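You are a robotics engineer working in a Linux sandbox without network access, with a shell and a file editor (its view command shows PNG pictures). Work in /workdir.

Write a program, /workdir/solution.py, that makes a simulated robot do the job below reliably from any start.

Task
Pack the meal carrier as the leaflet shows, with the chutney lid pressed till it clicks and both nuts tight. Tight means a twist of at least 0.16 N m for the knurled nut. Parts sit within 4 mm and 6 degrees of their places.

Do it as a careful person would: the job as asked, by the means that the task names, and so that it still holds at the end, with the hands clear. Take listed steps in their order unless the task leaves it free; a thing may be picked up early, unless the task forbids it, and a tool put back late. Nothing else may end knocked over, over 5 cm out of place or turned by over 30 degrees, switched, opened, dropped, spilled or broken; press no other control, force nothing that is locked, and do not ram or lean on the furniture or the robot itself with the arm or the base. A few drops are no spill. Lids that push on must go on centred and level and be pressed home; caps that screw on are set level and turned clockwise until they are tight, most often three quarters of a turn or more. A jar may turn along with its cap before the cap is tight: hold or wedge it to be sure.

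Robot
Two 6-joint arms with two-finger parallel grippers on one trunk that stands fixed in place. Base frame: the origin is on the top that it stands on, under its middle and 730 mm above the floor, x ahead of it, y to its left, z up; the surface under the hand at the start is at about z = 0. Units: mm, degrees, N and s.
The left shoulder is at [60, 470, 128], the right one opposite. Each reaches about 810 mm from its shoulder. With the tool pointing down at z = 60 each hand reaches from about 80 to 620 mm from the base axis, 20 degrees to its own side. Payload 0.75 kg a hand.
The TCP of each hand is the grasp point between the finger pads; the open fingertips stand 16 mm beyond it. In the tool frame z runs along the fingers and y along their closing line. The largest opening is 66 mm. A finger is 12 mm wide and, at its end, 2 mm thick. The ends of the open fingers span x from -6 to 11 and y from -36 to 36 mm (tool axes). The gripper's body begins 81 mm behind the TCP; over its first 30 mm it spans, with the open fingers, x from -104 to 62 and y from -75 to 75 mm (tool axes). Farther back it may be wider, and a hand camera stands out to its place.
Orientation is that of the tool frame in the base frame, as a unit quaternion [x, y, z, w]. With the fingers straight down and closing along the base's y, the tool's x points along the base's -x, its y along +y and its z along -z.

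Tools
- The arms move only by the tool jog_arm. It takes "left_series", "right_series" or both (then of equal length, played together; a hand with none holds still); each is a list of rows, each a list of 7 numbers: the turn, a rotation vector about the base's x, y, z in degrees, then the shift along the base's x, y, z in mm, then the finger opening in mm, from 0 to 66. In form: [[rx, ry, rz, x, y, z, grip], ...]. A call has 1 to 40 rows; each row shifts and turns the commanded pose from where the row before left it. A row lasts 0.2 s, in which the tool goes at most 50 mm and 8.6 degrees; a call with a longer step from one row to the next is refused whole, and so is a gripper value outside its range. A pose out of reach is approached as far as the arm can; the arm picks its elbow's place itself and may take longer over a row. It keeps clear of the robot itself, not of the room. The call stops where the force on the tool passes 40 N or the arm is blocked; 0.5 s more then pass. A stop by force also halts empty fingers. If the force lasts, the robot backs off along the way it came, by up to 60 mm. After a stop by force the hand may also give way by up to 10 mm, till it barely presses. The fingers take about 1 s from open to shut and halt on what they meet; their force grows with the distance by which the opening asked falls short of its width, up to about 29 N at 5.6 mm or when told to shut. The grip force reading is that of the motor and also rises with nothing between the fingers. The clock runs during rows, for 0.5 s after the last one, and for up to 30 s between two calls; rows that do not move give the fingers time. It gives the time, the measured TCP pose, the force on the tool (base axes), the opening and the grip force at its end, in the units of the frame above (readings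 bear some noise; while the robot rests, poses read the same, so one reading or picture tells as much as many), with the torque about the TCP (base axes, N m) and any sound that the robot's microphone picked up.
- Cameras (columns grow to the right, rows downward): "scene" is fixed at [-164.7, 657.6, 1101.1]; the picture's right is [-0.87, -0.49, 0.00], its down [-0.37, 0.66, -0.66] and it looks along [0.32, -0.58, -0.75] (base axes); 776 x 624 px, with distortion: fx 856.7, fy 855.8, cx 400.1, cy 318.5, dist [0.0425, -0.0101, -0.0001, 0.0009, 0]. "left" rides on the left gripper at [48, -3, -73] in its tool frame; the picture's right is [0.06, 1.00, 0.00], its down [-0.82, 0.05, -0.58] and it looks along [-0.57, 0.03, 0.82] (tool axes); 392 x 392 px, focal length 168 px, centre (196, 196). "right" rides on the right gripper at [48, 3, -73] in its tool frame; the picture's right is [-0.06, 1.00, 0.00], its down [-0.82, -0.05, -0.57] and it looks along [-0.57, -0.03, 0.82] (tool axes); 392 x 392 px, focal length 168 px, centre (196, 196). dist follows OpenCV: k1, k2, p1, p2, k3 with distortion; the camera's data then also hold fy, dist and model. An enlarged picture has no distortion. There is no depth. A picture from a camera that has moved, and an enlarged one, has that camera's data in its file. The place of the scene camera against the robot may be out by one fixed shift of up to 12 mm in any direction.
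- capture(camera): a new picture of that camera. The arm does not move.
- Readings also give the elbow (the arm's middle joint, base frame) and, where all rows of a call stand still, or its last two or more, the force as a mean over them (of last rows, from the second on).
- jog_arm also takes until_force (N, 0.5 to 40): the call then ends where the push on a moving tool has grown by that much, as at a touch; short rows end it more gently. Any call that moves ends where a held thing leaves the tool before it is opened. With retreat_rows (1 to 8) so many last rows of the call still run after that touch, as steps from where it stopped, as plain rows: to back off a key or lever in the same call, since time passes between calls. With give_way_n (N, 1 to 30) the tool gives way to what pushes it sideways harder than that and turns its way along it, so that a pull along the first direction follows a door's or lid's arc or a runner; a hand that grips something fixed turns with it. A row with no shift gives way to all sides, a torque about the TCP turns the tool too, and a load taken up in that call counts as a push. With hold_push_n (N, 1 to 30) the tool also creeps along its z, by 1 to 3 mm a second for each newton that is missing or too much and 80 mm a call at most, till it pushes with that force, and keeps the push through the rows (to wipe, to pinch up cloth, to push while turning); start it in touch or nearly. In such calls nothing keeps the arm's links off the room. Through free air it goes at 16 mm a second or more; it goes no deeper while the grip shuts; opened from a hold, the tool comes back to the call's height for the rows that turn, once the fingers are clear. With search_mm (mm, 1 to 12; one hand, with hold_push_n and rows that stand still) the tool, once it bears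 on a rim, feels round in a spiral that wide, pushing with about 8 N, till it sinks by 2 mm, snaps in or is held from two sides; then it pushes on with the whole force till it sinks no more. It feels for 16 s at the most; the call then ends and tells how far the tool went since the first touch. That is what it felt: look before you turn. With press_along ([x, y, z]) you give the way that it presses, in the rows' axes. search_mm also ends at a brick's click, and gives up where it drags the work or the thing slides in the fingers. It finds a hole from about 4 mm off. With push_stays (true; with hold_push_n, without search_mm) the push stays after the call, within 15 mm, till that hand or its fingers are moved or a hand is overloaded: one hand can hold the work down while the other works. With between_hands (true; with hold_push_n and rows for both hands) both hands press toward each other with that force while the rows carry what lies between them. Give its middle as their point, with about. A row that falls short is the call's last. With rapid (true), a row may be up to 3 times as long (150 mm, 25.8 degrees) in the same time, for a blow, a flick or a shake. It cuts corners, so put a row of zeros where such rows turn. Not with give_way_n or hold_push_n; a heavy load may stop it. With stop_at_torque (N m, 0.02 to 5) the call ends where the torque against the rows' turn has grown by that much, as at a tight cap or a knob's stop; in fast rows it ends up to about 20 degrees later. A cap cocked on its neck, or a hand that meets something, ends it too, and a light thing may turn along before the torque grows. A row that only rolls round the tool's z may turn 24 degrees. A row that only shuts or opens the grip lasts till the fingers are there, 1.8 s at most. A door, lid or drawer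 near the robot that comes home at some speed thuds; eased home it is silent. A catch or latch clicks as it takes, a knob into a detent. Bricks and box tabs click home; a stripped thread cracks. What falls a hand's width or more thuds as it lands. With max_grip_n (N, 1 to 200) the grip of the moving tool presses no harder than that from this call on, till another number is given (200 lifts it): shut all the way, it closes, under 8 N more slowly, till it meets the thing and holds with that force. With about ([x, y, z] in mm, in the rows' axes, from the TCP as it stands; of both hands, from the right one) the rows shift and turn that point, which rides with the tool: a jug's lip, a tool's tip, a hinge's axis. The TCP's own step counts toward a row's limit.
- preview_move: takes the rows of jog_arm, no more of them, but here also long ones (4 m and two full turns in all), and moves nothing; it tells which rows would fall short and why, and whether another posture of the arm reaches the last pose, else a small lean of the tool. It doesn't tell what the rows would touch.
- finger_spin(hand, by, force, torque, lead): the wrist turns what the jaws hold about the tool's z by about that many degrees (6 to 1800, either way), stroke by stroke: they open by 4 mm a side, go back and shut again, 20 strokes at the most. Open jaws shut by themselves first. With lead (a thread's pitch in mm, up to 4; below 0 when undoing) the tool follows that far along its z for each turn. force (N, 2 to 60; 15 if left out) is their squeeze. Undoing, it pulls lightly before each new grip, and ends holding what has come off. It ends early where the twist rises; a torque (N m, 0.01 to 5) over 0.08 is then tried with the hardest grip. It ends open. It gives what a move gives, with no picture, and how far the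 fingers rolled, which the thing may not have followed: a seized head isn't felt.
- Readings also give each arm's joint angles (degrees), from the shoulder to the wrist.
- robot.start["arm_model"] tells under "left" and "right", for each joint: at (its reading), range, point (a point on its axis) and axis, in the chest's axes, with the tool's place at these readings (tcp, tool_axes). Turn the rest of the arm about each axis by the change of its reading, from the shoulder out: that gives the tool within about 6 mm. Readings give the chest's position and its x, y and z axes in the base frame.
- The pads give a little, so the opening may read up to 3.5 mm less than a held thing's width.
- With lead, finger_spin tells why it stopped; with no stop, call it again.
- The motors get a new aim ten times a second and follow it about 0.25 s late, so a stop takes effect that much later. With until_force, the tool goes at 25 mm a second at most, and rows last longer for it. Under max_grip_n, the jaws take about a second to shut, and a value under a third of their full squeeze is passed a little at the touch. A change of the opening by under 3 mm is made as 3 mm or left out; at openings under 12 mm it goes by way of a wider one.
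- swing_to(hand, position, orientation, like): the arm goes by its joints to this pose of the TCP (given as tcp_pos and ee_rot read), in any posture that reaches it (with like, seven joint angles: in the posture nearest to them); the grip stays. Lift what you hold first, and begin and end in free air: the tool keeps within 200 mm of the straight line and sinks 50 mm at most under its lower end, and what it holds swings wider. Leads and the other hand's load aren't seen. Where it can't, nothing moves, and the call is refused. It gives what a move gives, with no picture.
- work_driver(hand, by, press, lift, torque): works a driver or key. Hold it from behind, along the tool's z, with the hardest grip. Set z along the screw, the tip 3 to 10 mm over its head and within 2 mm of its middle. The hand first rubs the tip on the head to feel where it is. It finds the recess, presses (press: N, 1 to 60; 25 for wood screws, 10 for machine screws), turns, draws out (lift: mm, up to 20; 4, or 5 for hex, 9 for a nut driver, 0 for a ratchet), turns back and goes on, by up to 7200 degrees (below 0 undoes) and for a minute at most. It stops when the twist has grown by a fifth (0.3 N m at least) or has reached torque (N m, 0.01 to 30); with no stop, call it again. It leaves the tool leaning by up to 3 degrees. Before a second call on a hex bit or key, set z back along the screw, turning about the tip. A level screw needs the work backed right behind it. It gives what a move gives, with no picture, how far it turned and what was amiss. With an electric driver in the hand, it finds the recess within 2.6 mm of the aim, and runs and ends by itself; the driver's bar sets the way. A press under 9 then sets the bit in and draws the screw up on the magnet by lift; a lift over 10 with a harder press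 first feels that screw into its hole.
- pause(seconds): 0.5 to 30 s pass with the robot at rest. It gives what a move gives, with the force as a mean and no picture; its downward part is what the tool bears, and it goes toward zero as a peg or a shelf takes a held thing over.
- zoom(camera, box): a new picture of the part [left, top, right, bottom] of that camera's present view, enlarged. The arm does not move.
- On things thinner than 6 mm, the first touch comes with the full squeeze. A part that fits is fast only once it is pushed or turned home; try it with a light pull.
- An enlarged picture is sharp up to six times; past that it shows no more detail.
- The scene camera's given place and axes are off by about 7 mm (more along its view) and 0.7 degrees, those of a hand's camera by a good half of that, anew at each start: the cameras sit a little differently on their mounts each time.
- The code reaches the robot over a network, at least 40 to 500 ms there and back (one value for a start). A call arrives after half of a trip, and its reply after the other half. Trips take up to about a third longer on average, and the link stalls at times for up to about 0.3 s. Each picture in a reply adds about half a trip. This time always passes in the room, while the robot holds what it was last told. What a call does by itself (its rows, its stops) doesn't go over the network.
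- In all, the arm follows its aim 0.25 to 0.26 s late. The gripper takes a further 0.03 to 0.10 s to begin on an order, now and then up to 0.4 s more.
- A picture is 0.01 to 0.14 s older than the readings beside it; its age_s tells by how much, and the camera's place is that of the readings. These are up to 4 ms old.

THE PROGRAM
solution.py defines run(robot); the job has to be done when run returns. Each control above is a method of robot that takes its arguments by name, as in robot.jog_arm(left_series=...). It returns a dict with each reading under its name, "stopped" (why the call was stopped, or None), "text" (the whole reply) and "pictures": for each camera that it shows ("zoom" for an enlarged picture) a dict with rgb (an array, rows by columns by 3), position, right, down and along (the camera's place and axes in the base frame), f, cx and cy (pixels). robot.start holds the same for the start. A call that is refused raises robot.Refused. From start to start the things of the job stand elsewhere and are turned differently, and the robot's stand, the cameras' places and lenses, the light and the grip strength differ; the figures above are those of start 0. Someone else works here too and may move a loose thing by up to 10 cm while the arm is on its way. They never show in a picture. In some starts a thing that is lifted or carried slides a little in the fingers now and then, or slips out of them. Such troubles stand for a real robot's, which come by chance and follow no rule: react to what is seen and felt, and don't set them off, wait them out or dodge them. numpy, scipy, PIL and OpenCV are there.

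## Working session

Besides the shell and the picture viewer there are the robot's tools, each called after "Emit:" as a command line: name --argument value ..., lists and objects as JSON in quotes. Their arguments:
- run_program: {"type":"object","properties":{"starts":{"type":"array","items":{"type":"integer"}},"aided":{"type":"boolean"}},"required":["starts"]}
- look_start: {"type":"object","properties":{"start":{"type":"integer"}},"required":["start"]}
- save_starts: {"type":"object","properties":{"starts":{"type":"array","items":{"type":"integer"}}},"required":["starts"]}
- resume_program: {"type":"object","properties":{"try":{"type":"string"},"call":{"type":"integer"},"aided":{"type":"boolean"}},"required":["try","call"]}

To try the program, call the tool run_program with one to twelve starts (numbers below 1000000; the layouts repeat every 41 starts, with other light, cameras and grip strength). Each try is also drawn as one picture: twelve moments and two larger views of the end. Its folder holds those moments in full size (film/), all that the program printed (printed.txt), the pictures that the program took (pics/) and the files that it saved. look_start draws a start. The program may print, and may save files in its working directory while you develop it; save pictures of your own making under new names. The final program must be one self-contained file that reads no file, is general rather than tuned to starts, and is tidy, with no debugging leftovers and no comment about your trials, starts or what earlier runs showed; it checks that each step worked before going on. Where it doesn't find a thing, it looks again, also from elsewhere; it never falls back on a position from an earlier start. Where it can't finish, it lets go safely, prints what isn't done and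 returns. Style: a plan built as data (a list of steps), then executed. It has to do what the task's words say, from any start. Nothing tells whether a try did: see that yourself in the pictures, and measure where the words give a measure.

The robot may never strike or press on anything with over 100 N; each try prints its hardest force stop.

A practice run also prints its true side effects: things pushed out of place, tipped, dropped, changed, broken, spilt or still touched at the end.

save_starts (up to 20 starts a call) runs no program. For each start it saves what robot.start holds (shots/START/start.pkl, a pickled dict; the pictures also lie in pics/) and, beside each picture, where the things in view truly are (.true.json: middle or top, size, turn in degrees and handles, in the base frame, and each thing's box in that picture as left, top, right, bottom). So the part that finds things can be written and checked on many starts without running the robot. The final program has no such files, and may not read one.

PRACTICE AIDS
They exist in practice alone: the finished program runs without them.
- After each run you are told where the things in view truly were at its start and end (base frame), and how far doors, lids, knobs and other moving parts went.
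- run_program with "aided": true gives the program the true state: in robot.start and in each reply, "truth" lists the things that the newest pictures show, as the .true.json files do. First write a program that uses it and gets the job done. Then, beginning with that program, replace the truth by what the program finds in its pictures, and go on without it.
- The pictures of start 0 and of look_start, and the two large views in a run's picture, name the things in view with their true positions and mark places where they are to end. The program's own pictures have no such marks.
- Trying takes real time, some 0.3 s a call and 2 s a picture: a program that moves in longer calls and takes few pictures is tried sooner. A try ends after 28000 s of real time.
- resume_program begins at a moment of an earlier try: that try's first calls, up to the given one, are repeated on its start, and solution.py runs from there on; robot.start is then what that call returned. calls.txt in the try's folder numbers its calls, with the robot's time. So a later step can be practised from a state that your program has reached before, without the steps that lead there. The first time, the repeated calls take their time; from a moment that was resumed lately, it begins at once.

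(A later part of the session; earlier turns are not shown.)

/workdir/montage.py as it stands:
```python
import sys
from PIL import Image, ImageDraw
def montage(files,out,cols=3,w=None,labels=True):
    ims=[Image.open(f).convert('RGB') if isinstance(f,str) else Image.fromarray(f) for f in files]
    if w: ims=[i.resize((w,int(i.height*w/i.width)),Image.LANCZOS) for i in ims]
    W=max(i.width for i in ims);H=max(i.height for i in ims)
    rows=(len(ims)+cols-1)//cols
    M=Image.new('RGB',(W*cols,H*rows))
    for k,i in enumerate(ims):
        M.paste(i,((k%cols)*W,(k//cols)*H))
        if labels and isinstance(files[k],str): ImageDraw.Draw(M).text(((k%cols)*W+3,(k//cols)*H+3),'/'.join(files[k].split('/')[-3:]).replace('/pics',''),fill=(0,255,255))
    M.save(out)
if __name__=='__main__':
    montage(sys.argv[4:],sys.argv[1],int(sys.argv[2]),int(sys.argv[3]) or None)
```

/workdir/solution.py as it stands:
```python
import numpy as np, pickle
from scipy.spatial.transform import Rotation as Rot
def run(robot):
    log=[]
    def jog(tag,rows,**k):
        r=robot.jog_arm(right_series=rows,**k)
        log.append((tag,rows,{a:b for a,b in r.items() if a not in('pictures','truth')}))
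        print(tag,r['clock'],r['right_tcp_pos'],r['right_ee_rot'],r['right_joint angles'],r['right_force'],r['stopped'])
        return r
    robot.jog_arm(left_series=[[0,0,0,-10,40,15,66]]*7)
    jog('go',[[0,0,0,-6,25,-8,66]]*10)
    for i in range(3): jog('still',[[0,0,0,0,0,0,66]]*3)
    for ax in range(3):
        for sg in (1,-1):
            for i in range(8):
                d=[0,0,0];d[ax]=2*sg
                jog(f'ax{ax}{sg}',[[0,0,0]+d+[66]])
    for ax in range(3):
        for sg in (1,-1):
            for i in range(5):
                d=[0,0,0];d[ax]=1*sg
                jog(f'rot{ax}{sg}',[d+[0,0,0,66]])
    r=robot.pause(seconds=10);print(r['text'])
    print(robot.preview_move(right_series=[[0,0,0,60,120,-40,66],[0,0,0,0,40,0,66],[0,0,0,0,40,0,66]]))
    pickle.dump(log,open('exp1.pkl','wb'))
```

```bash
cd /workdir; ls runs runs/003*; cat runs/003*/printed.txt | head -85 | cut -c1-150
```

```text
runs:
002_start0
003_start0

runs/003_start0:
calls.txt
exp1.pkl
film
film.png
pics
printed.txt
solution.py
go 4.7 [300.2, -116.8, 220.9] [-0.002, 1.0, -0.011, -0.005] [55.8, 14.4, 0.0, 72.4, -0.1, 94.5, 55.6] [-2.9, -3.8, -1.8] None
still 5.9 [300.6, -116.1, 221.4] [-0.001, 1.0, -0.009, -0.004] [55.9, 14.5, 0.0, 72.2, -0.1, 94.5, 55.7] [-2.9, -4.1, -1.9] None
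still 7.1 [300.7, -115.9, 221.6] [-0.001, 1.0, -0.009, -0.004] [55.9, 14.5, 0.0, 72.2, -0.1, 94.5, 55.7] [-2.8, -3.7, -1.7] None
still 8.4 [300.8, -115.7, 221.7] [-0.001, 1.0, -0.009, -0.004] [55.9, 14.5, 0.0, 72.1, -0.1, 94.5, 55.7] [-2.2, -3.2, -1.2] None
ax01 9.2 [301.6, -114.6, 220.8] [-0.001, 1.0, -0.009, -0.004] [55.9, 14.8, 0.0, 71.8, -0.1, 94.5, 55.7] [-2.8, -4.1, -2.1] None
ax01 10.1 [302.3, -114.0, 221.0] [-0.001, 1.0, -0.008, -0.004] [55.8, 14.9, 0.0, 71.6, -0.1, 94.5, 55.7] [-3.1, -3.7, -2.1] None
ax01 10.9 [304.1, -114.5, 220.6] [-0.001, 1.0, -0.008, -0.003] [55.6, 15.1, 0.0, 71.5, -0.1, 94.5, 55.4] [-2.8, -2.3, -2.0] None
ax01 11.8 [306.7, -114.6, 219.9] [-0.001, 1.0, -0.008, -0.004] [55.3, 15.3, 0.0, 71.2, -0.1, 94.5, 55.2] [-3.8, -3.7, -2.1] None
ax01 12.6 [308.5, -113.8, 220.1] [-0.001, 1.0, -0.007, -0.003] [55.2, 15.6, 0.0, 70.8, -0.1, 94.5, 55.0] [-3.4, -5.0, -2.6] None
ax01 13.5 [310.7, -113.3, 220.2] [-0.001, 1.0, -0.006, -0.004] [54.9, 15.9, 0.0, 70.3, -0.1, 94.6, 54.8] [-3.3, -4.4, -3.0] None
ax01 14.4 [311.9, -113.7, 220.5] [-0.001, 1.0, -0.007, -0.003] [54.8, 16.0, 0.0, 70.2, -0.1, 94.7, 54.6] [-3.7, -5.3, -2.6] None
ax01 15.2 [314.5, -113.4, 220.5] [-0.001, 1.0, -0.007, -0.003] [54.5, 16.4, 0.0, 69.5, -0.1, 94.9, 54.4] [-4.0, -4.8, -2.5] None
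ax0-1 16.1 [314.8, -113.3, 220.5] [-0.001, 1.0, -0.007, -0.003] [54.5, 16.5, 0.0, 69.5, -0.1, 95.0, 54.4] [-0.4, -0.9, 0.1] None
ax0-1 16.9 [314.5, -113.1, 220.4] [0.0, 1.0, -0.007, -0.003] [54.6, 16.5, 0.0, 69.5, -0.1, 95.0, 54.5] [0.7, 0.5, 1.1] None
ax0-1 17.7 [312.6, -113.1, 218.7] [-0.001, 1.0, -0.01, -0.005] [54.8, 16.5, 0.0, 69.8, -0.1, 94.9, 54.6] [2.7, 3.8, 2.1] None
ax0-1 18.6 [311.1, -113.0, 217.2] [-0.001, 1.0, -0.01, -0.006] [54.9, 16.5, 0.0, 70.1, -0.1, 94.9, 54.8] [3.2, 4.3, 1.9] None
ax0-1 19.4 [309.8, -112.5, 216.7] [-0.001, 1.0, -0.011, -0.007] [55.1, 16.4, 0.0, 70.2, -0.1, 94.9, 55.0] [3.9, 5.8, 2.4] None
ax0-1 20.3 [306.9, -111.4, 215.0] [-0.001, 1.0, -0.013, -0.008] [55.5, 16.4, 0.0, 70.6, -0.1, 94.8, 55.3] [4.0, 5.8, 2.4] None
ax0-1 21.1 [306.1, -112.2, 214.9] [0.0, 1.0, -0.014, -0.008] [55.5, 16.2, 0.0, 70.9, -0.1, 94.7, 55.4] [4.1, 6.2, 1.5] None
ax0-1 22.0 [303.4, -112.5, 214.7] [-0.001, 1.0, -0.013, -0.008] [55.8, 15.8, 0.0, 71.5, -0.1, 94.5, 55.7] [3.5, 5.5, 1.9] None
ax11 22.8 [302.0, -111.4, 214.9] [-0.001, 1.0, -0.013, -0.008] [56.0, 15.8, 0.0, 71.5, -0.1, 94.5, 55.9] [1.1, 2.3, 0.5] None
ax11 23.7 [302.0, -110.5, 216.1] [0.0, 1.0, -0.011, -0.006] [56.1, 15.8, 0.0, 71.3, -0.1, 94.5, 56.0] [-1.3, -3.7, -2.0] None
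ax11 24.5 [300.8, -108.9, 217.4] [-0.001, 1.0, -0.01, -0.005] [56.3, 15.8, 0.0, 71.0, -0.1, 94.5, 56.2] [-2.6, -3.5, -2.1] None
ax11 25.3 [301.9, -106.8, 220.7] [0.0, 1.0, -0.007, -0.004] [56.4, 16.0, 0.0, 70.1, -0.1, 94.8, 56.3] [-3.8, -4.6, -2.5] None
ax11 26.2 [301.1, -105.0, 220.7] [-0.001, 1.0, -0.007, -0.004] [56.6, 16.3, 0.0, 69.7, -0.1, 94.9, 56.5] [-2.7, -4.7, -2.6] None
ax11 27.0 [301.3, -103.2, 220.6] [-0.001, 1.0, -0.007, -0.004] [56.7, 16.6, 0.0, 69.2, -0.1, 95.1, 56.6] [-2.9, -5.1, -3.5] None
ax11 27.9 [301.7, -101.2, 220.6] [-0.001, 1.0, -0.006, -0.003] [56.8, 17.0, 0.0, 68.7, -0.1, 95.2, 56.7] [-2.2, -5.7, -3.6] None
ax11 28.7 [300.8, -100.1, 220.0] [-0.001, 1.0, -0.007, -0.004] [57.0, 17.2, 0.0, 68.6, -0.1, 95.2, 56.8] [-3.6, -4.6, -2.9] None
ax1-1 29.6 [300.9, -100.0, 220.1] [-0.001, 1.0, -0.007, -0.004] [57.0, 17.2, 0.0, 68.5, -0.1, 95.2, 56.9] [-2.0, -3.6, -2.3] None
ax1-1 30.4 [300.9, -100.0, 220.1] [-0.001, 1.0, -0.007, -0.004] [57.0, 17.2, 0.0, 68.5, -0.1, 95.2, 56.9] [1.2, 2.4, 1.5] None
ax1-1 31.2 [300.4, -100.8, 218.2] [-0.001, 1.0, -0.009, -0.004] [57.0, 17.2, 0.0, 68.8, -0.1, 95.2, 56.8] [2.4, 4.2, 1.9] None
ax1-1 32.1 [300.7, -102.3, 216.3] [-0.001, 1.0, -0.011, -0.006] [56.8, 17.1, 0.0, 69.2, -0.1, 95.1, 56.7] [3.7, 5.5, 2.1] None
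ax1-1 32.9 [301.3, -103.7, 214.5] [-0.001, 1.0, -0.013, -0.008] [56.7, 17.1, 0.0, 69.6, -0.1, 95.0, 56.6] [3.1, 5.7, 3.1] None
ax1-1 33.7 [300.7, -105.3, 214.6] [-0.001, 1.0, -0.014, -0.008] [56.6, 16.8, 0.0, 70.2, -0.1, 94.9, 56.5] [4.3, 5.9, 2.7] None
ax1-1 34.6 [300.5, -107.8, 214.2] [-0.001, 1.0, -0.014, -0.008] [56.4, 16.3, 0.0, 70.9, -0.1, 94.6, 56.3] [3.4, 5.9, 3.1] None
ax1-1 35.4 [300.6, -109.9, 214.0] [-0.001, 1.0, -0.014, -0.008] [56.3, 16.0, 0.0, 71.5, -0.1, 94.4, 56.2] [4.0, 6.5, 2.9] None
ax21 36.3 [300.7, -110.6, 214.2] [-0.001, 1.0, -0.013, -0.008] [56.2, 15.9, 0.0, 71.6, -0.1, 94.4, 56.1] [0.7, 2.0, -1.1] None
ax21 37.1 [300.1, -111.7, 214.5] [-0.001, 1.0, -0.016, -0.01] [56.2, 15.8, 0.0, 71.6, -0.1, 94.8, 56.1] [1.1, 0.0, -3.4] None
ax21 38.1 [299.8, -112.0, 215.4] [-0.001, 1.0, -0.016, -0.01] [56.2, 15.8, 0.0, 71.4, -0.1, 95.0, 56.1] [-0.6, 0.4, -2.0] None
ax21 38.9 [300.2, -111.5, 219.6] [-0.001, 1.0, -0.015, -0.009] [56.2, 15.8, 0.0, 70.7, -0.1, 95.5, 56.1] [-1.0, -0.4, -3.3] None
ax21 39.7 [300.4, -111.3, 222.8] [-0.001, 1.0, -0.013, -0.008] [56.2, 15.8, 0.0, 70.1, -0.1, 96.0, 56.1] [-0.9, -0.8, -2.8] None
ax21 40.6 [300.2, -111.5, 226.0] [-0.001, 1.0, -0.013, -0.008] [56.2, 15.8, 0.0, 69.4, -0.1, 96.6, 56.1] [-1.3, -1.2, -2.6] None
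ax21 41.4 [300.3, -111.5, 227.7] [-0.001, 1.0, -0.013, -0.008] [56.2, 15.7, 0.0, 69.1, -0.1, 96.9, 56.1] [-1.4, -1.7, -2.4] None
ax21 42.3 [300.3, -111.5, 230.3] [-0.001, 1.0, -0.012, -0.007] [56.2, 15.7, 0.0, 68.7, -0.1, 97.2, 56.1] [-1.5, -2.4, -2.4] None
ax2-1 43.1 [300.4, -111.5, 230.5] [-0.001, 1.0, -0.012, -0.007] [56.2, 15.7, 0.0, 68.7, -0.1, 97.2, 56.1] [2.3, 2.9, 1.3] None
ax2-1 43.9 [300.9, -110.7, 230.3] [-0.001, 1.0, -0.01, -0.005] [56.2, 15.7, 0.0, 68.7, -0.1, 96.9, 56.1] [1.3, 3.0, 2.5] None
ax2-1 44.8 [300.8, -111.3, 226.5] [-0.001, 1.0, -0.011, -0.007] [56.2, 15.7, 0.0, 69.4, -0.1, 96.4, 56.0] [3.0, 5.1, 2.4] None
ax2-1 45.6 [301.1, -110.9, 225.7] [-0.001, 1.0, -0.01, -0.006] [56.2, 15.7, 0.0, 69.6, -0.1, 96.1, 56.0] [2.8, 4.6, 2.9] None
ax2-1 46.4 [301.1, -110.6, 223.5] [-0.001, 1.0, -0.01, -0.006] [56.2, 15.7, 0.0, 70.0, -0.1, 95.7, 56.0] [3.2, 4.7, 2.5] None
ax2-1 47.3 [301.0, -110.8, 221.2] [-0.001, 1.0, -0.01, -0.006] [56.2, 15.7, 0.0, 70.5, -0.1, 95.3, 56.0] [2.9, 5.7, 1.7] None
ax2-1 48.1 [300.8, -111.0, 217.8] [-0.001, 1.0, -0.011, -0.007] [56.2, 15.6, 0.0, 71.2, -0.1, 94.8, 56.0] [3.1, 5.1, 2.6] None
ax2-1 49.0 [301.0, -110.7, 217.6] [-0.001, 1.0, -0.01, -0.006] [56.2, 15.6, 0.0, 71.2, -0.1, 94.6, 56.0] [2.7, 5.5, 2.1] None
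rot01 49.8 [300.7, -110.3, 215.3] [-0.001, 1.0, -0.005, -0.006] [56.1, 15.2, 0.0, 72.3, 0.2, 93.4, 56.0] [3.8, 5.1, 2.3] None
rot01 50.7 [301.3, -110.3, 214.3] [-0.001, 1.0, 0.0, -0.006] [55.8, 14.9, 0.0, 72.9, 0.7, 92.6, 55.7] [3.8, 4.8, 1.8] None
rot01 51.6 [301.2, -110.3, 214.6] [-0.001, 1.0, 0.01, -0.008] [55.5, 14.3, 0.0, 73.7, 1.4, 91.7, 55.4] [4.5, 6.0, 3.2] None
rot01 52.4 [301.0, -111.2, 215.0] [-0.001, 1.0, 0.02, -0.007] [55.2, 13.4, 0.0, 75.0, 2.0, 90.2, 55.1] [3.4, 5.7, 2.5] None
rot01 53.3 [300.8, -110.7, 214.7] [-0.002, 1.0, 0.028, -0.007] [55.0, 12.9, 0.0, 75.8, 2.5, 89.2, 54.8] [4.2, 5.3, 2.4] None
rot0-1 54.1 [300.7, -113.2, 215.4] [-0.002, 1.0, 0.023, -0.009] [54.9, 12.9, 0.0, 75.7, 2.3, 89.9, 54.7] [-0.9, -2.1, -2.6] None
rot0-1 55.0 [300.7, -114.4, 219.9] [-0.001, 1.0, 0.018, -0.005] [55.1, 12.9, 0.0, 74.8, 1.8, 91.0, 54.9] [-3.4, -4.1, -2.2] None
rot0-1 55.8 [300.8, -115.0, 220.5] [-0.002, 1.0, 0.01, -0.005] [55.3, 13.3, 0.0, 74.1, 1.2, 92.0, 55.1] [-3.5, -5.0, -3.1] None
rot0-1 56.6 [300.2, -114.8, 220.7] [-0.002, 1.0, 0.003, -0.005] [55.6, 13.8, 0.0, 73.3, 0.7, 93.0, 55.4] [-3.4, -3.9, -3.3] None
rot0-1 57.5 [300.3, -114.0, 219.8] [-0.002, 1.0, -0.006, -0.004] [55.9, 14.5, 0.0, 72.4, 0.1, 94.0, 55.7] [-3.5, -4.9, -3.1] None
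rot11 58.4 [299.3, -114.2, 219.8] [-0.002, 1.0, -0.011, -0.01] [55.9, 15.0, 0.0, 71.7, 0.4, 95.0, 55.7] [-3.6, -4.4, -3.0] None
rot11 59.2 [299.1, -114.1, 220.0] [-0.002, 1.0, -0.01, -0.02] [55.5, 15.4, 0.0, 71.1, 1.3, 95.7, 55.3] [-3.2, -4.7, -3.2] None
rot11 60.0 [299.5, -114.5, 220.3] [-0.002, 1.0, -0.01, -0.028] [55.1, 15.8, 0.0, 70.5, 2.0, 96.5, 55.0] [-4.2, -5.3, -3.4] None
rot11 60.9 [299.0, -113.7, 220.7] [-0.002, 0.999, -0.01, -0.037] [54.9, 16.3, 0.0, 69.8, 2.8, 97.3, 54.9] [-4.1, -4.3, -3.2] None
rot11 61.7 [298.9, -113.7, 220.7] [-0.002, 0.999, -0.01, -0.046] [54.5, 16.8, 0.0, 69.1, 3.7, 98.0, 54.6] [-4.0, -4.0, -3.3] None
rot1-1 62.6 [299.9, -112.8, 220.5] [-0.002, 0.999, -0.008, -0.044] [54.5, 16.8, 0.0, 69.1, 3.6, 97.8, 54.6] [-0.1, 1.4, 2.0] None
rot1-1 63.4 [302.1, -112.0, 218.3] [-0.001, 0.999, -0.01, -0.033] [54.8, 16.8, 0.0, 69.5, 2.5, 96.9, 54.8] [2.5, 3.5, 1.5] None
rot1-1 64.3 [302.6, -111.8, 216.2] [-0.002, 1.0, -0.014, -0.026] [55.2, 16.8, 0.0, 69.9, 1.6, 96.4, 55.0] [2.9, 4.3, 1.1] None
rot1-1 65.2 [303.3, -111.9, 214.2] [-0.002, 1.0, -0.013, -0.019] [55.4, 16.5, 0.0, 70.7, 1.0, 95.3, 55.2] [3.4, 6.1, 2.3] None
rot1-1 66.0 [302.5, -111.2, 213.7] [-0.002, 1.0, -0.015, -0.01] [55.9, 16.1, 0.0, 71.2, 0.1, 94.7, 55.7] [4.3, 6.4, 2.8] None
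rot21 66.8 [302.3, -111.1, 213.9] [-0.009, 1.0, -0.014, -0.009] [56.0, 16.0, 0.0, 71.3, 0.0, 94.6, 54.9] [2.8, 4.6, 1.1] None
rot21 67.7 [302.3, -110.4, 214.4] [-0.016, 1.0, -0.012, -0.008] [56.0, 15.9, 0.0, 71.5, 0.0, 94.3, 54.2] [5.1, 4.9, 2.0] None
rot21 68.5 [302.5, -111.1, 214.6] [-0.023, 1.0, -0.012, -0.008] [56.0, 15.9, 0.0, 71.5, -0.1, 94.3, 53.4] [1.8, 1.7, -1.0] None
rot21 69.4 [302.3, -111.0, 214.7] [-0.035, 0.999, -0.013, -0.007] [56.0, 15.9, 0.0, 71.5, -0.1, 94.3, 51.9] [2.1, 2.5, -0.9] None
rot21 70.2 [302.5, -112.0, 214.8] [-0.041, 0.999, -0.014, -0.007] [56.0, 15.8, 0.0, 71.5, -0.2, 94.5, 51.3] [0.8, 1.2, -1.4] None
rot2-1 71.0 [302.2, -111.8, 215.0] [-0.039, 0.999, -0.013, -0.008] [56.0, 15.8, 0.0, 71.5, -0.1, 94.5, 51.5] [1.6, 3.1, -0.2] None
rot2-1 71.9 [301.9, -111.5, 215.1] [-0.032, 0.999, -0.013, -0.008] [56.0, 15.8, 0.0, 71.5, 0.0, 94.5, 52.4] [2.2, 2.9, 0.3] None
rot2-1 72.8 [302.0, -112.3, 215.2] [-0.018, 1.0, -0.015, -0.008] [56.0, 15.8, 0.0, 71.5, -0.2, 94.7, 54.0] [0.3, 0.5, -2.0] None
rot2-1 73.6 [301.7, -112.1, 215.3] [-0.01, 1.0, -0.014, -0.009] [56.0, 15.8, 0.0, 71.5, -0.1, 94.7, 54.9] [1.7, 0.7, -0.5] None
rot2-1 74.5 [301.5, -112.0, 215.5] [-0.003, 1.0, -0.014, -0.009] [56.0, 15.8, 0.0, 71.5, 0.0, 94.7, 55.6] [1.3, 2.5, -0.2] None
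clock: 85.1
left_tcp_pos: [280.8, 320.8, 329.3]
left_ee_rot: [0.002, 1.0, -0.001, -0.004]
```

```bash
cd /workdir; cat > dev/kin.py <<'EOF'
import numpy as np
from scipy.spatial.transform import Rotation as Rot
IDX=[0,1,3,4,5,6]
class Chain:
    def __init__(s,m,chest):
        s.q0=np.radians(np.array(m['at'])[IDX]); s.pt=np.array(m['point'])[IDX]+chest
        ax=np.array(m['axis'])[IDX]; s.ax=ax/np.linalg.norm(ax,axis=1)[:,None]
        s.p0=np.array(m['tcp'])+chest; s.R0=Rot.from_matrix(np.array(m['tool_axes']).T).as_matrix()
    def fk(s,q):
        R=np.eye(3);t=np.zeros(3);A=[];P=[]
        for j in range(6):
            A.append(R@s.ax[j]);P.append(R@s.pt[j]+t)
            Rj=Rot.from_rotvec(s.ax[j]*(q[j]-s.q0[j])).as_matrix()
            t=t+R@(s.pt[j]-Rj@s.pt[j]);R=R@Rj
        p=R@s.p0+t;A=np.array(A);P=np.array(P)
        J=np.vstack([np.cross(A,p-P).T,A.T])
        return p,R@s.R0,J
    def ik(s,p,R,q):
        q=q.copy()
        for i in range(30):
            pc,Rc,J=s.fk(q)
            e=np.r_[p-pc,Rot.from_matrix(R@Rc.T).as_rotvec()]
            d=np.linalg.solve(J,e); q+=d*min(1,0.3/max(1e-9,abs(d).max()))
            if abs(d).max()<1e-7:break
        return q
EOF
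cat > /tmp/a.py <<'EOF'
import sys;sys.path.insert(0,'dev')
from kin import *
import pickle
np.set_printoptions(precision=2,suppress=True,linewidth=200)
st=pickle.load(open('shots/0/start.pkl','rb'))
c=Chain(st['arm_model']['right'],np.array([0,0,128.]))
log=pickle.load(open('runs/003_start0/exp1.pkl','rb'))
p=np.array(st['right_tcp_pos']);R=Rot.from_quat(st['right_ee_rot']).as_matrix()
L=[];T=[]
for tag,rows,r in log:
    for w in rows:
        p=p+w[3:6];R=Rot.from_rotvec(np.radians(w[:3])).as_matrix()@R
    q=np.radians(np.array(r['right_joint angles'])[IDX])
    pf,Rf,J=c.fk(q)
    qc=c.ik(p,R,q)
    Jm=J.copy();Jm[:3]/=1000
    tau=Jm.T@np.r_[r['right_force'],r['right_ft_torque']]
    L.append(qc-q);T.append(tau)
    print(f'{tag:7s}',np.degrees(qc-q),tau,pf-r['right_tcp_pos'])
L=np.array(L);T=np.array(T)
for j in range(6):
    k=np.polyfit(L[:,j],T[:,j],1);print(j,k,np.std(T[:,j]-np.polyval(k,L[:,j])))
print(c.pt,c.ax)
EOF
python3 /tmp/a.py | awk 'NR%2==1 || NR>82'
```

```text
go      [-0.    0.51 -1.08  0.51 -0.03  0.07] [ 0.12  0.45  1.53 -0.02  1.07 -0.01] [ 0.3   0.01 -0.07]
still   [-0.1   0.41 -0.88  0.51 -0.03 -0.03] [0.1  0.37 1.42 0.04 0.99 0.  ] [-0.37  0.19 -0.49]
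ax01    [-0.32  0.35 -0.84  0.51  0.08 -0.24] [ 0.01  0.47  1.55 -0.04  1.01  0.  ] [-0.28  0.35  0.13]
ax01    [-0.45  0.55 -1.26  0.5   0.31 -0.37] [0.43 0.6  1.28 0.15 0.75 0.  ] [-0.11  0.16 -0.38]
ax01    [-0.48  0.55 -1.29  0.5   0.55 -0.4 ] [-0.05  0.48  1.77 -0.06  1.11  0.02] [-0.31  0.23 -0.04]
ax01    [-0.5   0.66 -1.45  0.49  0.59 -0.42] [-0.06  0.42  1.81 -0.04  1.16  0.04] [-0.17 -0.11 -0.37]
ax0-1   [-0.2   0.16 -0.75  0.49  0.29 -0.22] [-0.09 -0.15  0.13 -0.08  0.18  0.  ] [-0.08 -0.24 -0.55]
ax0-1   [-0.08 -0.35 -0.29  0.5   0.15 -0.  ] [-0.02 -0.34 -1.31 -0.03 -0.77  0.01] [-0.09  0.4  -0.3 ]
ax0-1   [ 0.05 -0.75  0.04  0.5  -0.09  0.03] [ 0.05 -0.32 -1.88  0.03 -1.28 -0.  ] [ 0.02 -0.05  0.4 ]
ax0-1   [ 0.08 -1.05  0.06  0.51 -0.12  0.06] [ 0.05  0.11 -1.69  0.   -1.36  0.01] [ 0.18 -0.14  0.11]
ax11    [-0.06 -0.53 -0.7   0.51  0.13 -0.08] [ 0.17  0.13 -0.49  0.08 -0.38 -0.01] [ 0.11 -0.33  0.04]
ax11    [-0.06  0.19 -1.26  0.52  0.46 -0.08] [0.09 0.43 1.32 0.03 0.77 0.  ] [ 0.32 -0.23  0.11]
ax11    [-0.08  0.42 -1.04  0.52  0.41 -0.09] [-0.17  0.51  1.61 -0.1   0.94  0.02] [ 0.06  0.05 -0.26]
ax11    [ 0.01  0.47 -1.15  0.52  0.47 -0.  ] [-0.56  0.91  2.   -0.28  1.06 -0.01] [-0.07 -0.24 -0.34]
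ax1-1   [-0.19  0.27 -0.95  0.52  0.47 -0.2 ] [-0.12  0.54  1.31 -0.1   0.71 -0.01] [-0.04  0.19 -0.34]
ax1-1   [-0.48 -0.48 -0.14  0.52  0.11 -0.39] [ 0.1  -0.35 -1.37  0.03 -0.9   0.02] [-0.05  0.21  0.01]
ax1-1   [-0.46 -1.11  0.14  0.52 -0.04 -0.48] [ 0.23 -0.65 -1.94  0.09 -1.13  0.01] [-0.11  0.19  0.35]
ax1-1   [-0.46 -1.03 -0.1   0.51  0.03 -0.48] [ 0.16 -0.61 -2.02  0.07 -1.19  0.03] [ 0.4  -0.3   0.04]
ax21    [-0.4  -0.96 -0.71  0.51  0.47 -0.42] [ 0.25  0.54 -0.17  0.11 -0.53 -0.02] [ 0.26 -0.15 -0.53]
ax21    [-0.4  -0.79 -1.38  0.51  0.67 -0.42] [ 0.29  0.71  0.43  0.14 -0.16  0.02] [ 0.27 -0.07  0.12]
ax21    [-0.4  -0.71 -0.96  0.51  0.47 -0.41] [0.09 0.99 0.92 0.02 0.11 0.04] [ 0.02 -0.24 -0.53]
ax21    [-0.4  -0.51 -0.87  0.51  0.38 -0.41] [ 0.1   0.67  0.93  0.02  0.28 -0.01] [-0.01 -0.25  0.53]
ax2-1   [-0.4  -0.51 -0.47  0.51  0.08 -0.41] [-0.14 -0.03 -0.85 -0.02 -0.57  0.01] [-0.03 -0.12 -0.19]
ax2-1   [-0.4  -0.61 -0.26  0.51  0.07 -0.31] [ 0.14 -0.29 -1.57  0.09 -1.01  0.01] [-0.05  0.25  0.15]
ax2-1   [-0.4  -0.69  0.02  0.51 -0.03 -0.32] [-0.01 -0.39 -1.6  -0.01 -0.98 -0.01] [-0.01  0.05  0.01]
ax2-1   [-0.4  -0.66 -0.31  0.51  0.07 -0.32] [ 0.15 -0.43 -1.69  0.08 -1.02 -0.03] [-0.16 -0.22  0.22]
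rot01   [-0.56 -0.91 -0.09  0.77 -0.03 -0.56] [-0.14 -0.28 -1.71 -0.09 -1.1   0.  ] [ 0.1  -0.16 -0.03]
rot01   [-0.5  -1.23  0.29  0.72 -0.52 -0.49] [-0.17 -0.6  -2.25 -0.09 -1.37  0.  ] [-0.12 -0.36  0.19]
rot01   [-0.54 -1.02 -0.04  0.8  -0.2  -0.48] [-0.21 -0.3  -1.89 -0.09 -1.22 -0.01] [ 0.04 -0.21 -0.17]
rot0-1  [-0.1   0.17 -0.81  0.32  0.18  0.01] [ 0.22  0.35  1.55  0.06  0.96 -0.  ] [-0.18  0.09 -0.31]
rot0-1  [-0.06  0.49 -1.09  0.27  0.37  0.04] [0.26 0.85 1.85 0.15 0.94 0.01] [ 0.01 -0.13 -0.11]
rot11   [-0.48  0.33 -0.99  0.83  0.22 -0.34] [0.21 0.61 1.76 0.08 0.96 0.02] [-0.04  0.01  0.19]
rot11   [-0.43  0.4  -0.99  0.86  0.23 -0.21] [ 0.23  0.74  2.11  0.03  1.22 -0.01] [ 0.08 -0.02  0.13]
rot11   [-0.56  0.29 -0.79  0.77  0.24 -0.33] [0.46 0.79 1.82 0.09 0.95 0.01] [ 0.06  0.64 -0.14]
rot1-1  [-0.13 -0.6   0.01  0.36 -0.17 -0.01] [-0.01 -0.15 -1.09  0.05 -0.73 -0.04] [-0.15 -0.06 -0.2 ]
rot1-1  [ 0.02 -1.17  0.01  0.23 -0.08  0.16] [ 0.26 -0.29 -1.85  0.19 -1.26 -0.  ] [-0.11  0.48 -0.33]
rot21   [-0.2  -1.09  0.01  0.4  -0.12 -0.22] [ 0.08 -0.03 -1.33  0.05 -1.08  0.03] [-0.14  0.06  0.57]
rot21   [-0.19 -0.98 -0.2   0.47  0.2  -0.71] [-0.24  0.51 -0.29 -0.07 -0.62  0.01] [ 0.08  0.07 -0.43]
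rot21   [-0.18 -0.87 -0.22  0.55  0.02 -0.6 ] [ 0.    0.58 -0.01  0.02 -0.45 -0.  ] [-0.1   0.08  0.15]
rot2-1  [-0.19 -0.88 -0.2   0.37 -0.    0.29] [-0.05  0.13 -0.82 -0.07 -0.78 -0.04] [-0.08 -0.04 -0.16]
rot2-1  [-0.2  -0.89 -0.19  0.5  -0.22 -0.22] [-0.42  0.28 -0.21 -0.25 -0.38 -0.02] [ 0.02 -0.21 -0.33]
0 [-13.79  -0.02] 0.20965885780273072
1 [22.06  0.34] 0.43391750565961684
2 [-154.2    -1.48] 0.6060490589444222
3 [-8.55  0.09] 0.10353160113491294
4 [128.12  -0.43] 0.7038456271258237
5 [-1.38 -0.  ] 0.019029926580368863
[[  60.  -470.    80. ]
 [  60.  -470.   128. ]
 [  89.5 -459.4  432.3]
 [ 272.5 -393.7  479.1]
 [ 364.  -360.9  502.5]
 [ 362.6 -361.6  397.7]] [[ 0.    0.    1.  ]
 [-0.34  0.94  0.  ]
 [-0.34  0.94  0.  ]
 [ 0.92  0.33  0.23]
 [-0.34  0.94 -0.  ]
 [-0.01 -0.01 -1.  ]]
```

```bash
cd /workdir
cat > dev/base0.py <<'EOF'
import numpy as np, pickle
from scipy.spatial.transform import Rotation as Rot
np.set_printoptions(precision=2,suppress=True,linewidth=200)
DOWN=np.diag([-1.,1,-1])
def rot(ax,deg): 
    ax=np.array(ax,float);return Rot.from_rotvec(ax/np.linalg.norm(ax)*np.radians(deg)).as_matrix()
def tool(yaw,pitch=0):
    return rot([0,0,1],yaw)@rot([0,1,0],-pitch)@DOWN
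class Dev:
    def __init__(s,robot):
        s.r=robot;s.last=robot.start;s.log=[]
        s.p={h:np.array(s.last[h+'_tcp_pos']) for h in('left','right')}
        s.R={h:DOWN.copy() for h in s.p};s.g={h:66 for h in s.p}
    def move(s,h,p=None,R=None,g=None,step=35,**k):
        p=s.p[h] if p is None else np.array(p,float);R=s.R[h] if R is None else R
        if g is not None:s.g[h]=g
        rv=np.degrees(Rot.from_matrix(R@s.R[h].T).as_rotvec());d=p-s.p[h]
        n=int(max(1,np.ceil(np.linalg.norm(d)/step),np.ceil(np.linalg.norm(rv)/7)))
        rows=[list(rv/n)+list(d/n)+[s.g[h]]]*n
        s.last=s.r.jog_arm(**{h+'_series':rows},**k);s.p[h]=p;s.R[h]=R
        r=s.last
        print(h,p,'->',r[h+'_tcp_pos'],r[h+'_joint angles'],r[h+'_force'],r[h+'_gripper_width'],r['stopped'],[l for l in r['text'].split('\n') if not l.startswith(('left','right','chest','clock'))])
        return r
    def look(s,h,target,dist,yaw,pitch=0):
        R=tool(yaw,pitch);al=R@np.array([-.57,0,.82]);c=np.array(target)-al*dist
        return s.move(h,c-R@np.array([48,0,-73]),R)
    def snap(s,tag,cam,box=None):
        r=s.r.capture(camera=cam) if box is None else s.r.zoom(camera=cam,box=[int(b) for b in box])
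        pic=r['pictures'][cam if box is None else 'zoom']
        s.log.append(dict(tag=tag,cam=cam,box=box,pic=pic,read={k:v for k,v in s.last.items() if k!='pictures'},truth=r.get('truth')))
        return pic
    def save(s,f): pickle.dump(s.log,open(f,'wb'))
EOF
cat dev/base0.py - > solution.py <<'EOF'
def run(robot):
    import time
    d=Dev(robot);t0=time.time()
    d.move('left',[300,260,280])
    full=[0,0,392,392];mid=[98,0,294,196]
    def snaps(tag,h):
        d.snap(tag,h,full);
    # frame
    d.move('right',[200,-220,250],tool(45))
    d.move('right',[215,-205,170],tool(45,10));d.snap('frame','right');snaps('frame','right')
    d.move('right',[190,-70,170],tool(0,10));snaps('frame','right')
    d.move('right',[270,-80,250],tool(0,-10));snaps('frame','right')
    d.move('right',[230,-70,90],tool(0,30));snaps('frame','right')
    d.move('right',[200,-200,200],tool(0,0))
    d.move('right',[238,-357,110],tool(0,0));snaps('lentil','right')
    d.move('right',[238,-357,110],tool(90,0));snaps('lentil','right')
    d.move('right',[372,-356,100],tool(0,0));snaps('lid','right')
    d.move('right',[400,-341,70],tool(0,20));snaps('handle','right')
    d.move('right',[466,-341,120],tool(0,0));snaps('handle','right')
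    d.move('right',[341,-222,50],tool(0,0));snaps('nut','right')
    d.move('right',[300,-250,250],tool(0,0))
    d.move('left',[390,236,110],tool(0,0));snaps('date','left')
    d.move('left',[240,235,110],tool(0,0));snaps('rice','left')
    d.move('left',[211,100,60],tool(0,0));snaps('clid','left')
    d.move('left',[311,100,70],tool(0,0));snaps('pot','left')
    d.move('left',[330,100,90],tool(0,30));snaps('spoon','left')
    d.move('left',[300,150,200],tool(-45,10));snaps('frame','left')
    # gripper views
    d.move('left',[200,170,230],tool(-90,50))
    d.move('right',[200,-80,150],tool(90,0));snaps('grip66','left');d.snap('g66','right',full)
    d.move('right',g=30);snaps('grip30','left');d.snap('g30','right',full)
    d.move('right',g=0);snaps('grip0','left');d.snap('g0','right',full)
    d.move('right',R=tool(0,0));snaps('grip0','left')
    d.move('right',g=66);snaps('grip66','left')
    d.save('exp2.pkl');print(time.time()-t0)
EOF
```

```text
(no output)
```

Emit:
run_program --starts '[0]' --aided true

```text
start 0: the program ran to its end; ended at 55 s after 51 calls; force stops 0; side effects: none; picture: runs/004_start0/film.png
truly, at the start (base frame, mm): meal carrier frame middle [342.0, -67.0, 84.0], turned -83.0 degrees; rice meal tin middle [240.0, 235.0, 25.0], turned -90.0 degrees; lentil meal tin middle [238.0, -357.0, 25.0], turned -90.0 degrees; date meal tin middle [390.0, 236.0, 25.0], turned -90.0 degrees; chutney pot middle [311.0, 100.0, 17.0], turned -90.0 degrees; meal carrier lid middle [372.0, -356.0, 12.0], turned -90.0 degrees; carrying handle middle [466.0, -341.0, 28.0], turned -90.0 degrees; carrier spoon middle [416.0, 96.0, 67.0], turned -90.0 degrees; chutney lid middle [211.0, 100.0, 12.0], turned -90.0 degrees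; knurled nut middle [241.0, -222.0, 12.0], turned -90.0 degrees; knurled nut middle [341.0, -222.0, 12.0], turned -90.0 degrees; meal tin tray middle [315.0, 200.0, 17.0], turned -90.0 degrees; carrier parts tray middle [332.0, -322.0, 6.0], turned -90.0 degrees; meal carrier leaflet middle [632.0, -39.0, 133.0], turned -90.0 degrees
truly, at the end (base frame, mm): meal carrier frame middle [342.0, -67.0, 84.0], turned -83.0 degrees; rice meal tin middle [240.0, 235.0, 25.0], turned -90.0 degrees; lentil meal tin middle [238.0, -357.0, 25.0], turned -90.0 degrees; date meal tin middle [390.0, 236.0, 25.0], turned -90.0 degrees; chutney pot middle [311.0, 100.0, 17.0], turned -90.0 degrees; meal carrier lid middle [372.0, -356.0, 12.0], turned -90.0 degrees; carrying handle middle [466.0, -341.0, 28.0], turned -90.0 degrees; carrier spoon middle [416.0, 96.0, 67.0], turned -90.0 degrees; chutney lid middle [211.0, 100.0, 12.0], turned -90.0 degrees; knurled nut middle [241.0, -222.0, 12.0], turned -90.0 degrees; knurled nut middle [302.0, -285.0, 12.0], turned -87.0 degrees; meal tin tray middle [315.0, 200.0, 17.0], turned -90.0 degrees; carrier parts tray middle [332.0, -322.0, 6.0], turned -90.0 degrees; meal carrier leaflet middle [632.0, -39.0, 133.0], turned -90.0 degrees
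, 62.3, 95.7] [0.9, 0.5, 2.7] 66.0 None []
right [ 200. -200.  200.] -> [198.9, -198.8, 196.6] [63.1, -9.4, 0.0, 106.6, -0.3, 83.6, 63.0] [1.7, 2.8, 0.2] 66.0 None []
right [ 238. -357.  110.] -> [234.8, -356.5, 112.3] [33.2, -23.7, 0.0, 136.1, -0.1, 68.4, 33.2] [1.8, 2.4, 0.3] 66.0 None []
right [ 238. -357.  110.] -> [235.1, -358.4, 111.9] [32.5, -23.9, 0.0, 136.4, 0.1, 68.1, -57.2] [2.7, 1.3, 0.8] 66.0 None []
right [ 372. -356.  100.] -> [365.3, -356.7, 99.9] [20.5, -0.4, 0.0, 115.8, -0.2, 65.4, 19.9] [-4.5, -1.1, -1.1] 66.0 None []
right [ 400. -341.   70.] -> [397.5, -341.9, 66.9] [25.4, -0.5, 0.0, 125.5, -13.3, 39.1, 34.8] [3.9, 1.7, -0.2] 66.0 None []
right [ 466. -341.  120.] -> [461.3, -341.2, 117.4] [17.9, 15.2, 0.0, 91.2, -0.3, 74.3, 17.8] [-3.8, -1.3, -0.9] 66.0 None []
right [ 341. -222.   50.] -> [338.6, -223.0, 49.6] [41.6, 12.2, 0.0, 109.9, -0.2, 58.8, 41.2] [1.9, 1.4, 0.5] 66.0 None []
right [ 300. -250.  250.] -> [300.0, -250.4, 242.6] [42.6, -5.3, 0.0, 93.4, -0.1, 93.7, 42.3] [-0.1, 0.4, -2.7] 66.0 None []
left [390. 236. 110.] -> [388.6, 238.7, 119.1] [35.0, 11.2, 0.0, 96.6, 0.3, 72.3, 34.6] [0.3, 0.0, 1.3] 66.0 None []
left [240. 235. 110.] -> [240.4, 234.9, 114.4] [52.3, -6.8, 0.0, 120.1, 0.4, 67.5, 51.8] [2.4, -3.4, 1.0] 66.0 None []
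left [211. 100.  60.] -> [207.5, 105.7, 67.1] [67.8, 13.8, 0.0, 103.6, 0.3, 63.3, 67.3] [-1.8, 3.2, 0.5] 66.0 None []
left [311. 100.  70.] -> [307.3, 105.8, 77.7] [55.7, 20.9, 0.0, 90.5, 0.2, 69.0, 55.6] [-2.6, 4.4, -1.6] 66.0 None []
left [330. 100.  90.] -> [328.0, 102.7, 86.3] [65.3, 16.5, 0.0, 100.8, -33.0, 55.6, 82.0] [1.9, -5.0, -1.3] 66.0 None []
left [300. 150. 200.] -> [298.9, 150.6, 196.2] [53.9, 2.3, 0.0, 93.7, -1.4, 75.7, 8.9] [0.4, -0.9, -2.7] 66.0 None []
left [200. 170. 230.] -> [199.5, 170.3, 235.8] [46.3, -28.3, 0.0, 128.6, 44.1, 49.6, -64.6] [1.7, -1.5, 1.2] 66.0 None []
right [200. -80. 150.] -> [199.1, -84.7, 146.6] [70.2, 12.0, 0.0, 90.1, -0.1, 79.2, -19.4] [-2.0, -3.9, -1.0] 66.0 None []
right [200. -80. 150.] -> [199.1, -83.8, 147.1] [70.2, 12.0, 0.0, 90.0, -0.1, 79.1, -19.7] [-1.4, -3.0, -1.0] 30.0 None []
right [200. -80. 150.] -> [199.5, -83.0, 146.9] [70.2, 12.0, 0.0, 90.0, -0.1, 78.9, -19.7] [0.0, -1.0, 1.0] 0.0 None []
right [200. -80. 150.] -> [198.6, -82.6, 147.3] [70.4, 12.2, 0.0, 89.6, -0.2, 79.2, 70.3] [-0.1, -0.9, 0.1] 0.0 None []
right [200. -80. 150.] -> [198.6, -82.6, 147.2] [70.4, 12.3, 0.0, 89.6, -0.2, 79.3, 70.3] [-2.4, -2.7, -0.5] 66.0 None []
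64.7622320652008
```

```bash
cd /workdir; ls runs/004_start0/pics | grep png | tr '\n' ' '; python3 montage.py /tmp/m.png 2 0 $(ls runs/004_start0/pics/*zoom.png | head -4); python3 montage.py /tmp/m2.png 3 600 $(ls runs/004_start0/pics/*zoom.png | sed -n 5,13p);  python3 montage.py /tmp/m3.png 3 600 $(ls runs/004_start0/pics/*zoom.png | sed -n 15,30p); cat $(ls runs/004_start0/pics/*zoom.json | head -1)
```

```text
000_left.png 000_right.png 000_scene.png 005_right.png 006_zoom.png 008_zoom.png 010_zoom.png 013_zoom.png 016_zoom.png 019_zoom.png 021_zoom.png 023_zoom.png 026_zoom.png 028_zoom.png 032_zoom.png 034_zoom.png 036_zoom.png 039_zoom.png 041_zoom.png 043_zoom.png 047_zoom.png 048_zoom.png 050_zoom.png 052_zoom.png 054_zoom.png 055_zoom.png 058_zoom.png 060_zoom.png {"position": [171.2, -244.7, 235.3], "right": [-0.6681, 0.7441, 0.0028], "down": [0.5362, 0.4786, 0.6953], "along": [0.516, 0.466, -0.7187], "f": 168.2, "cx": 196.0, "cy": 196.0, "age_s": 0.029}
```

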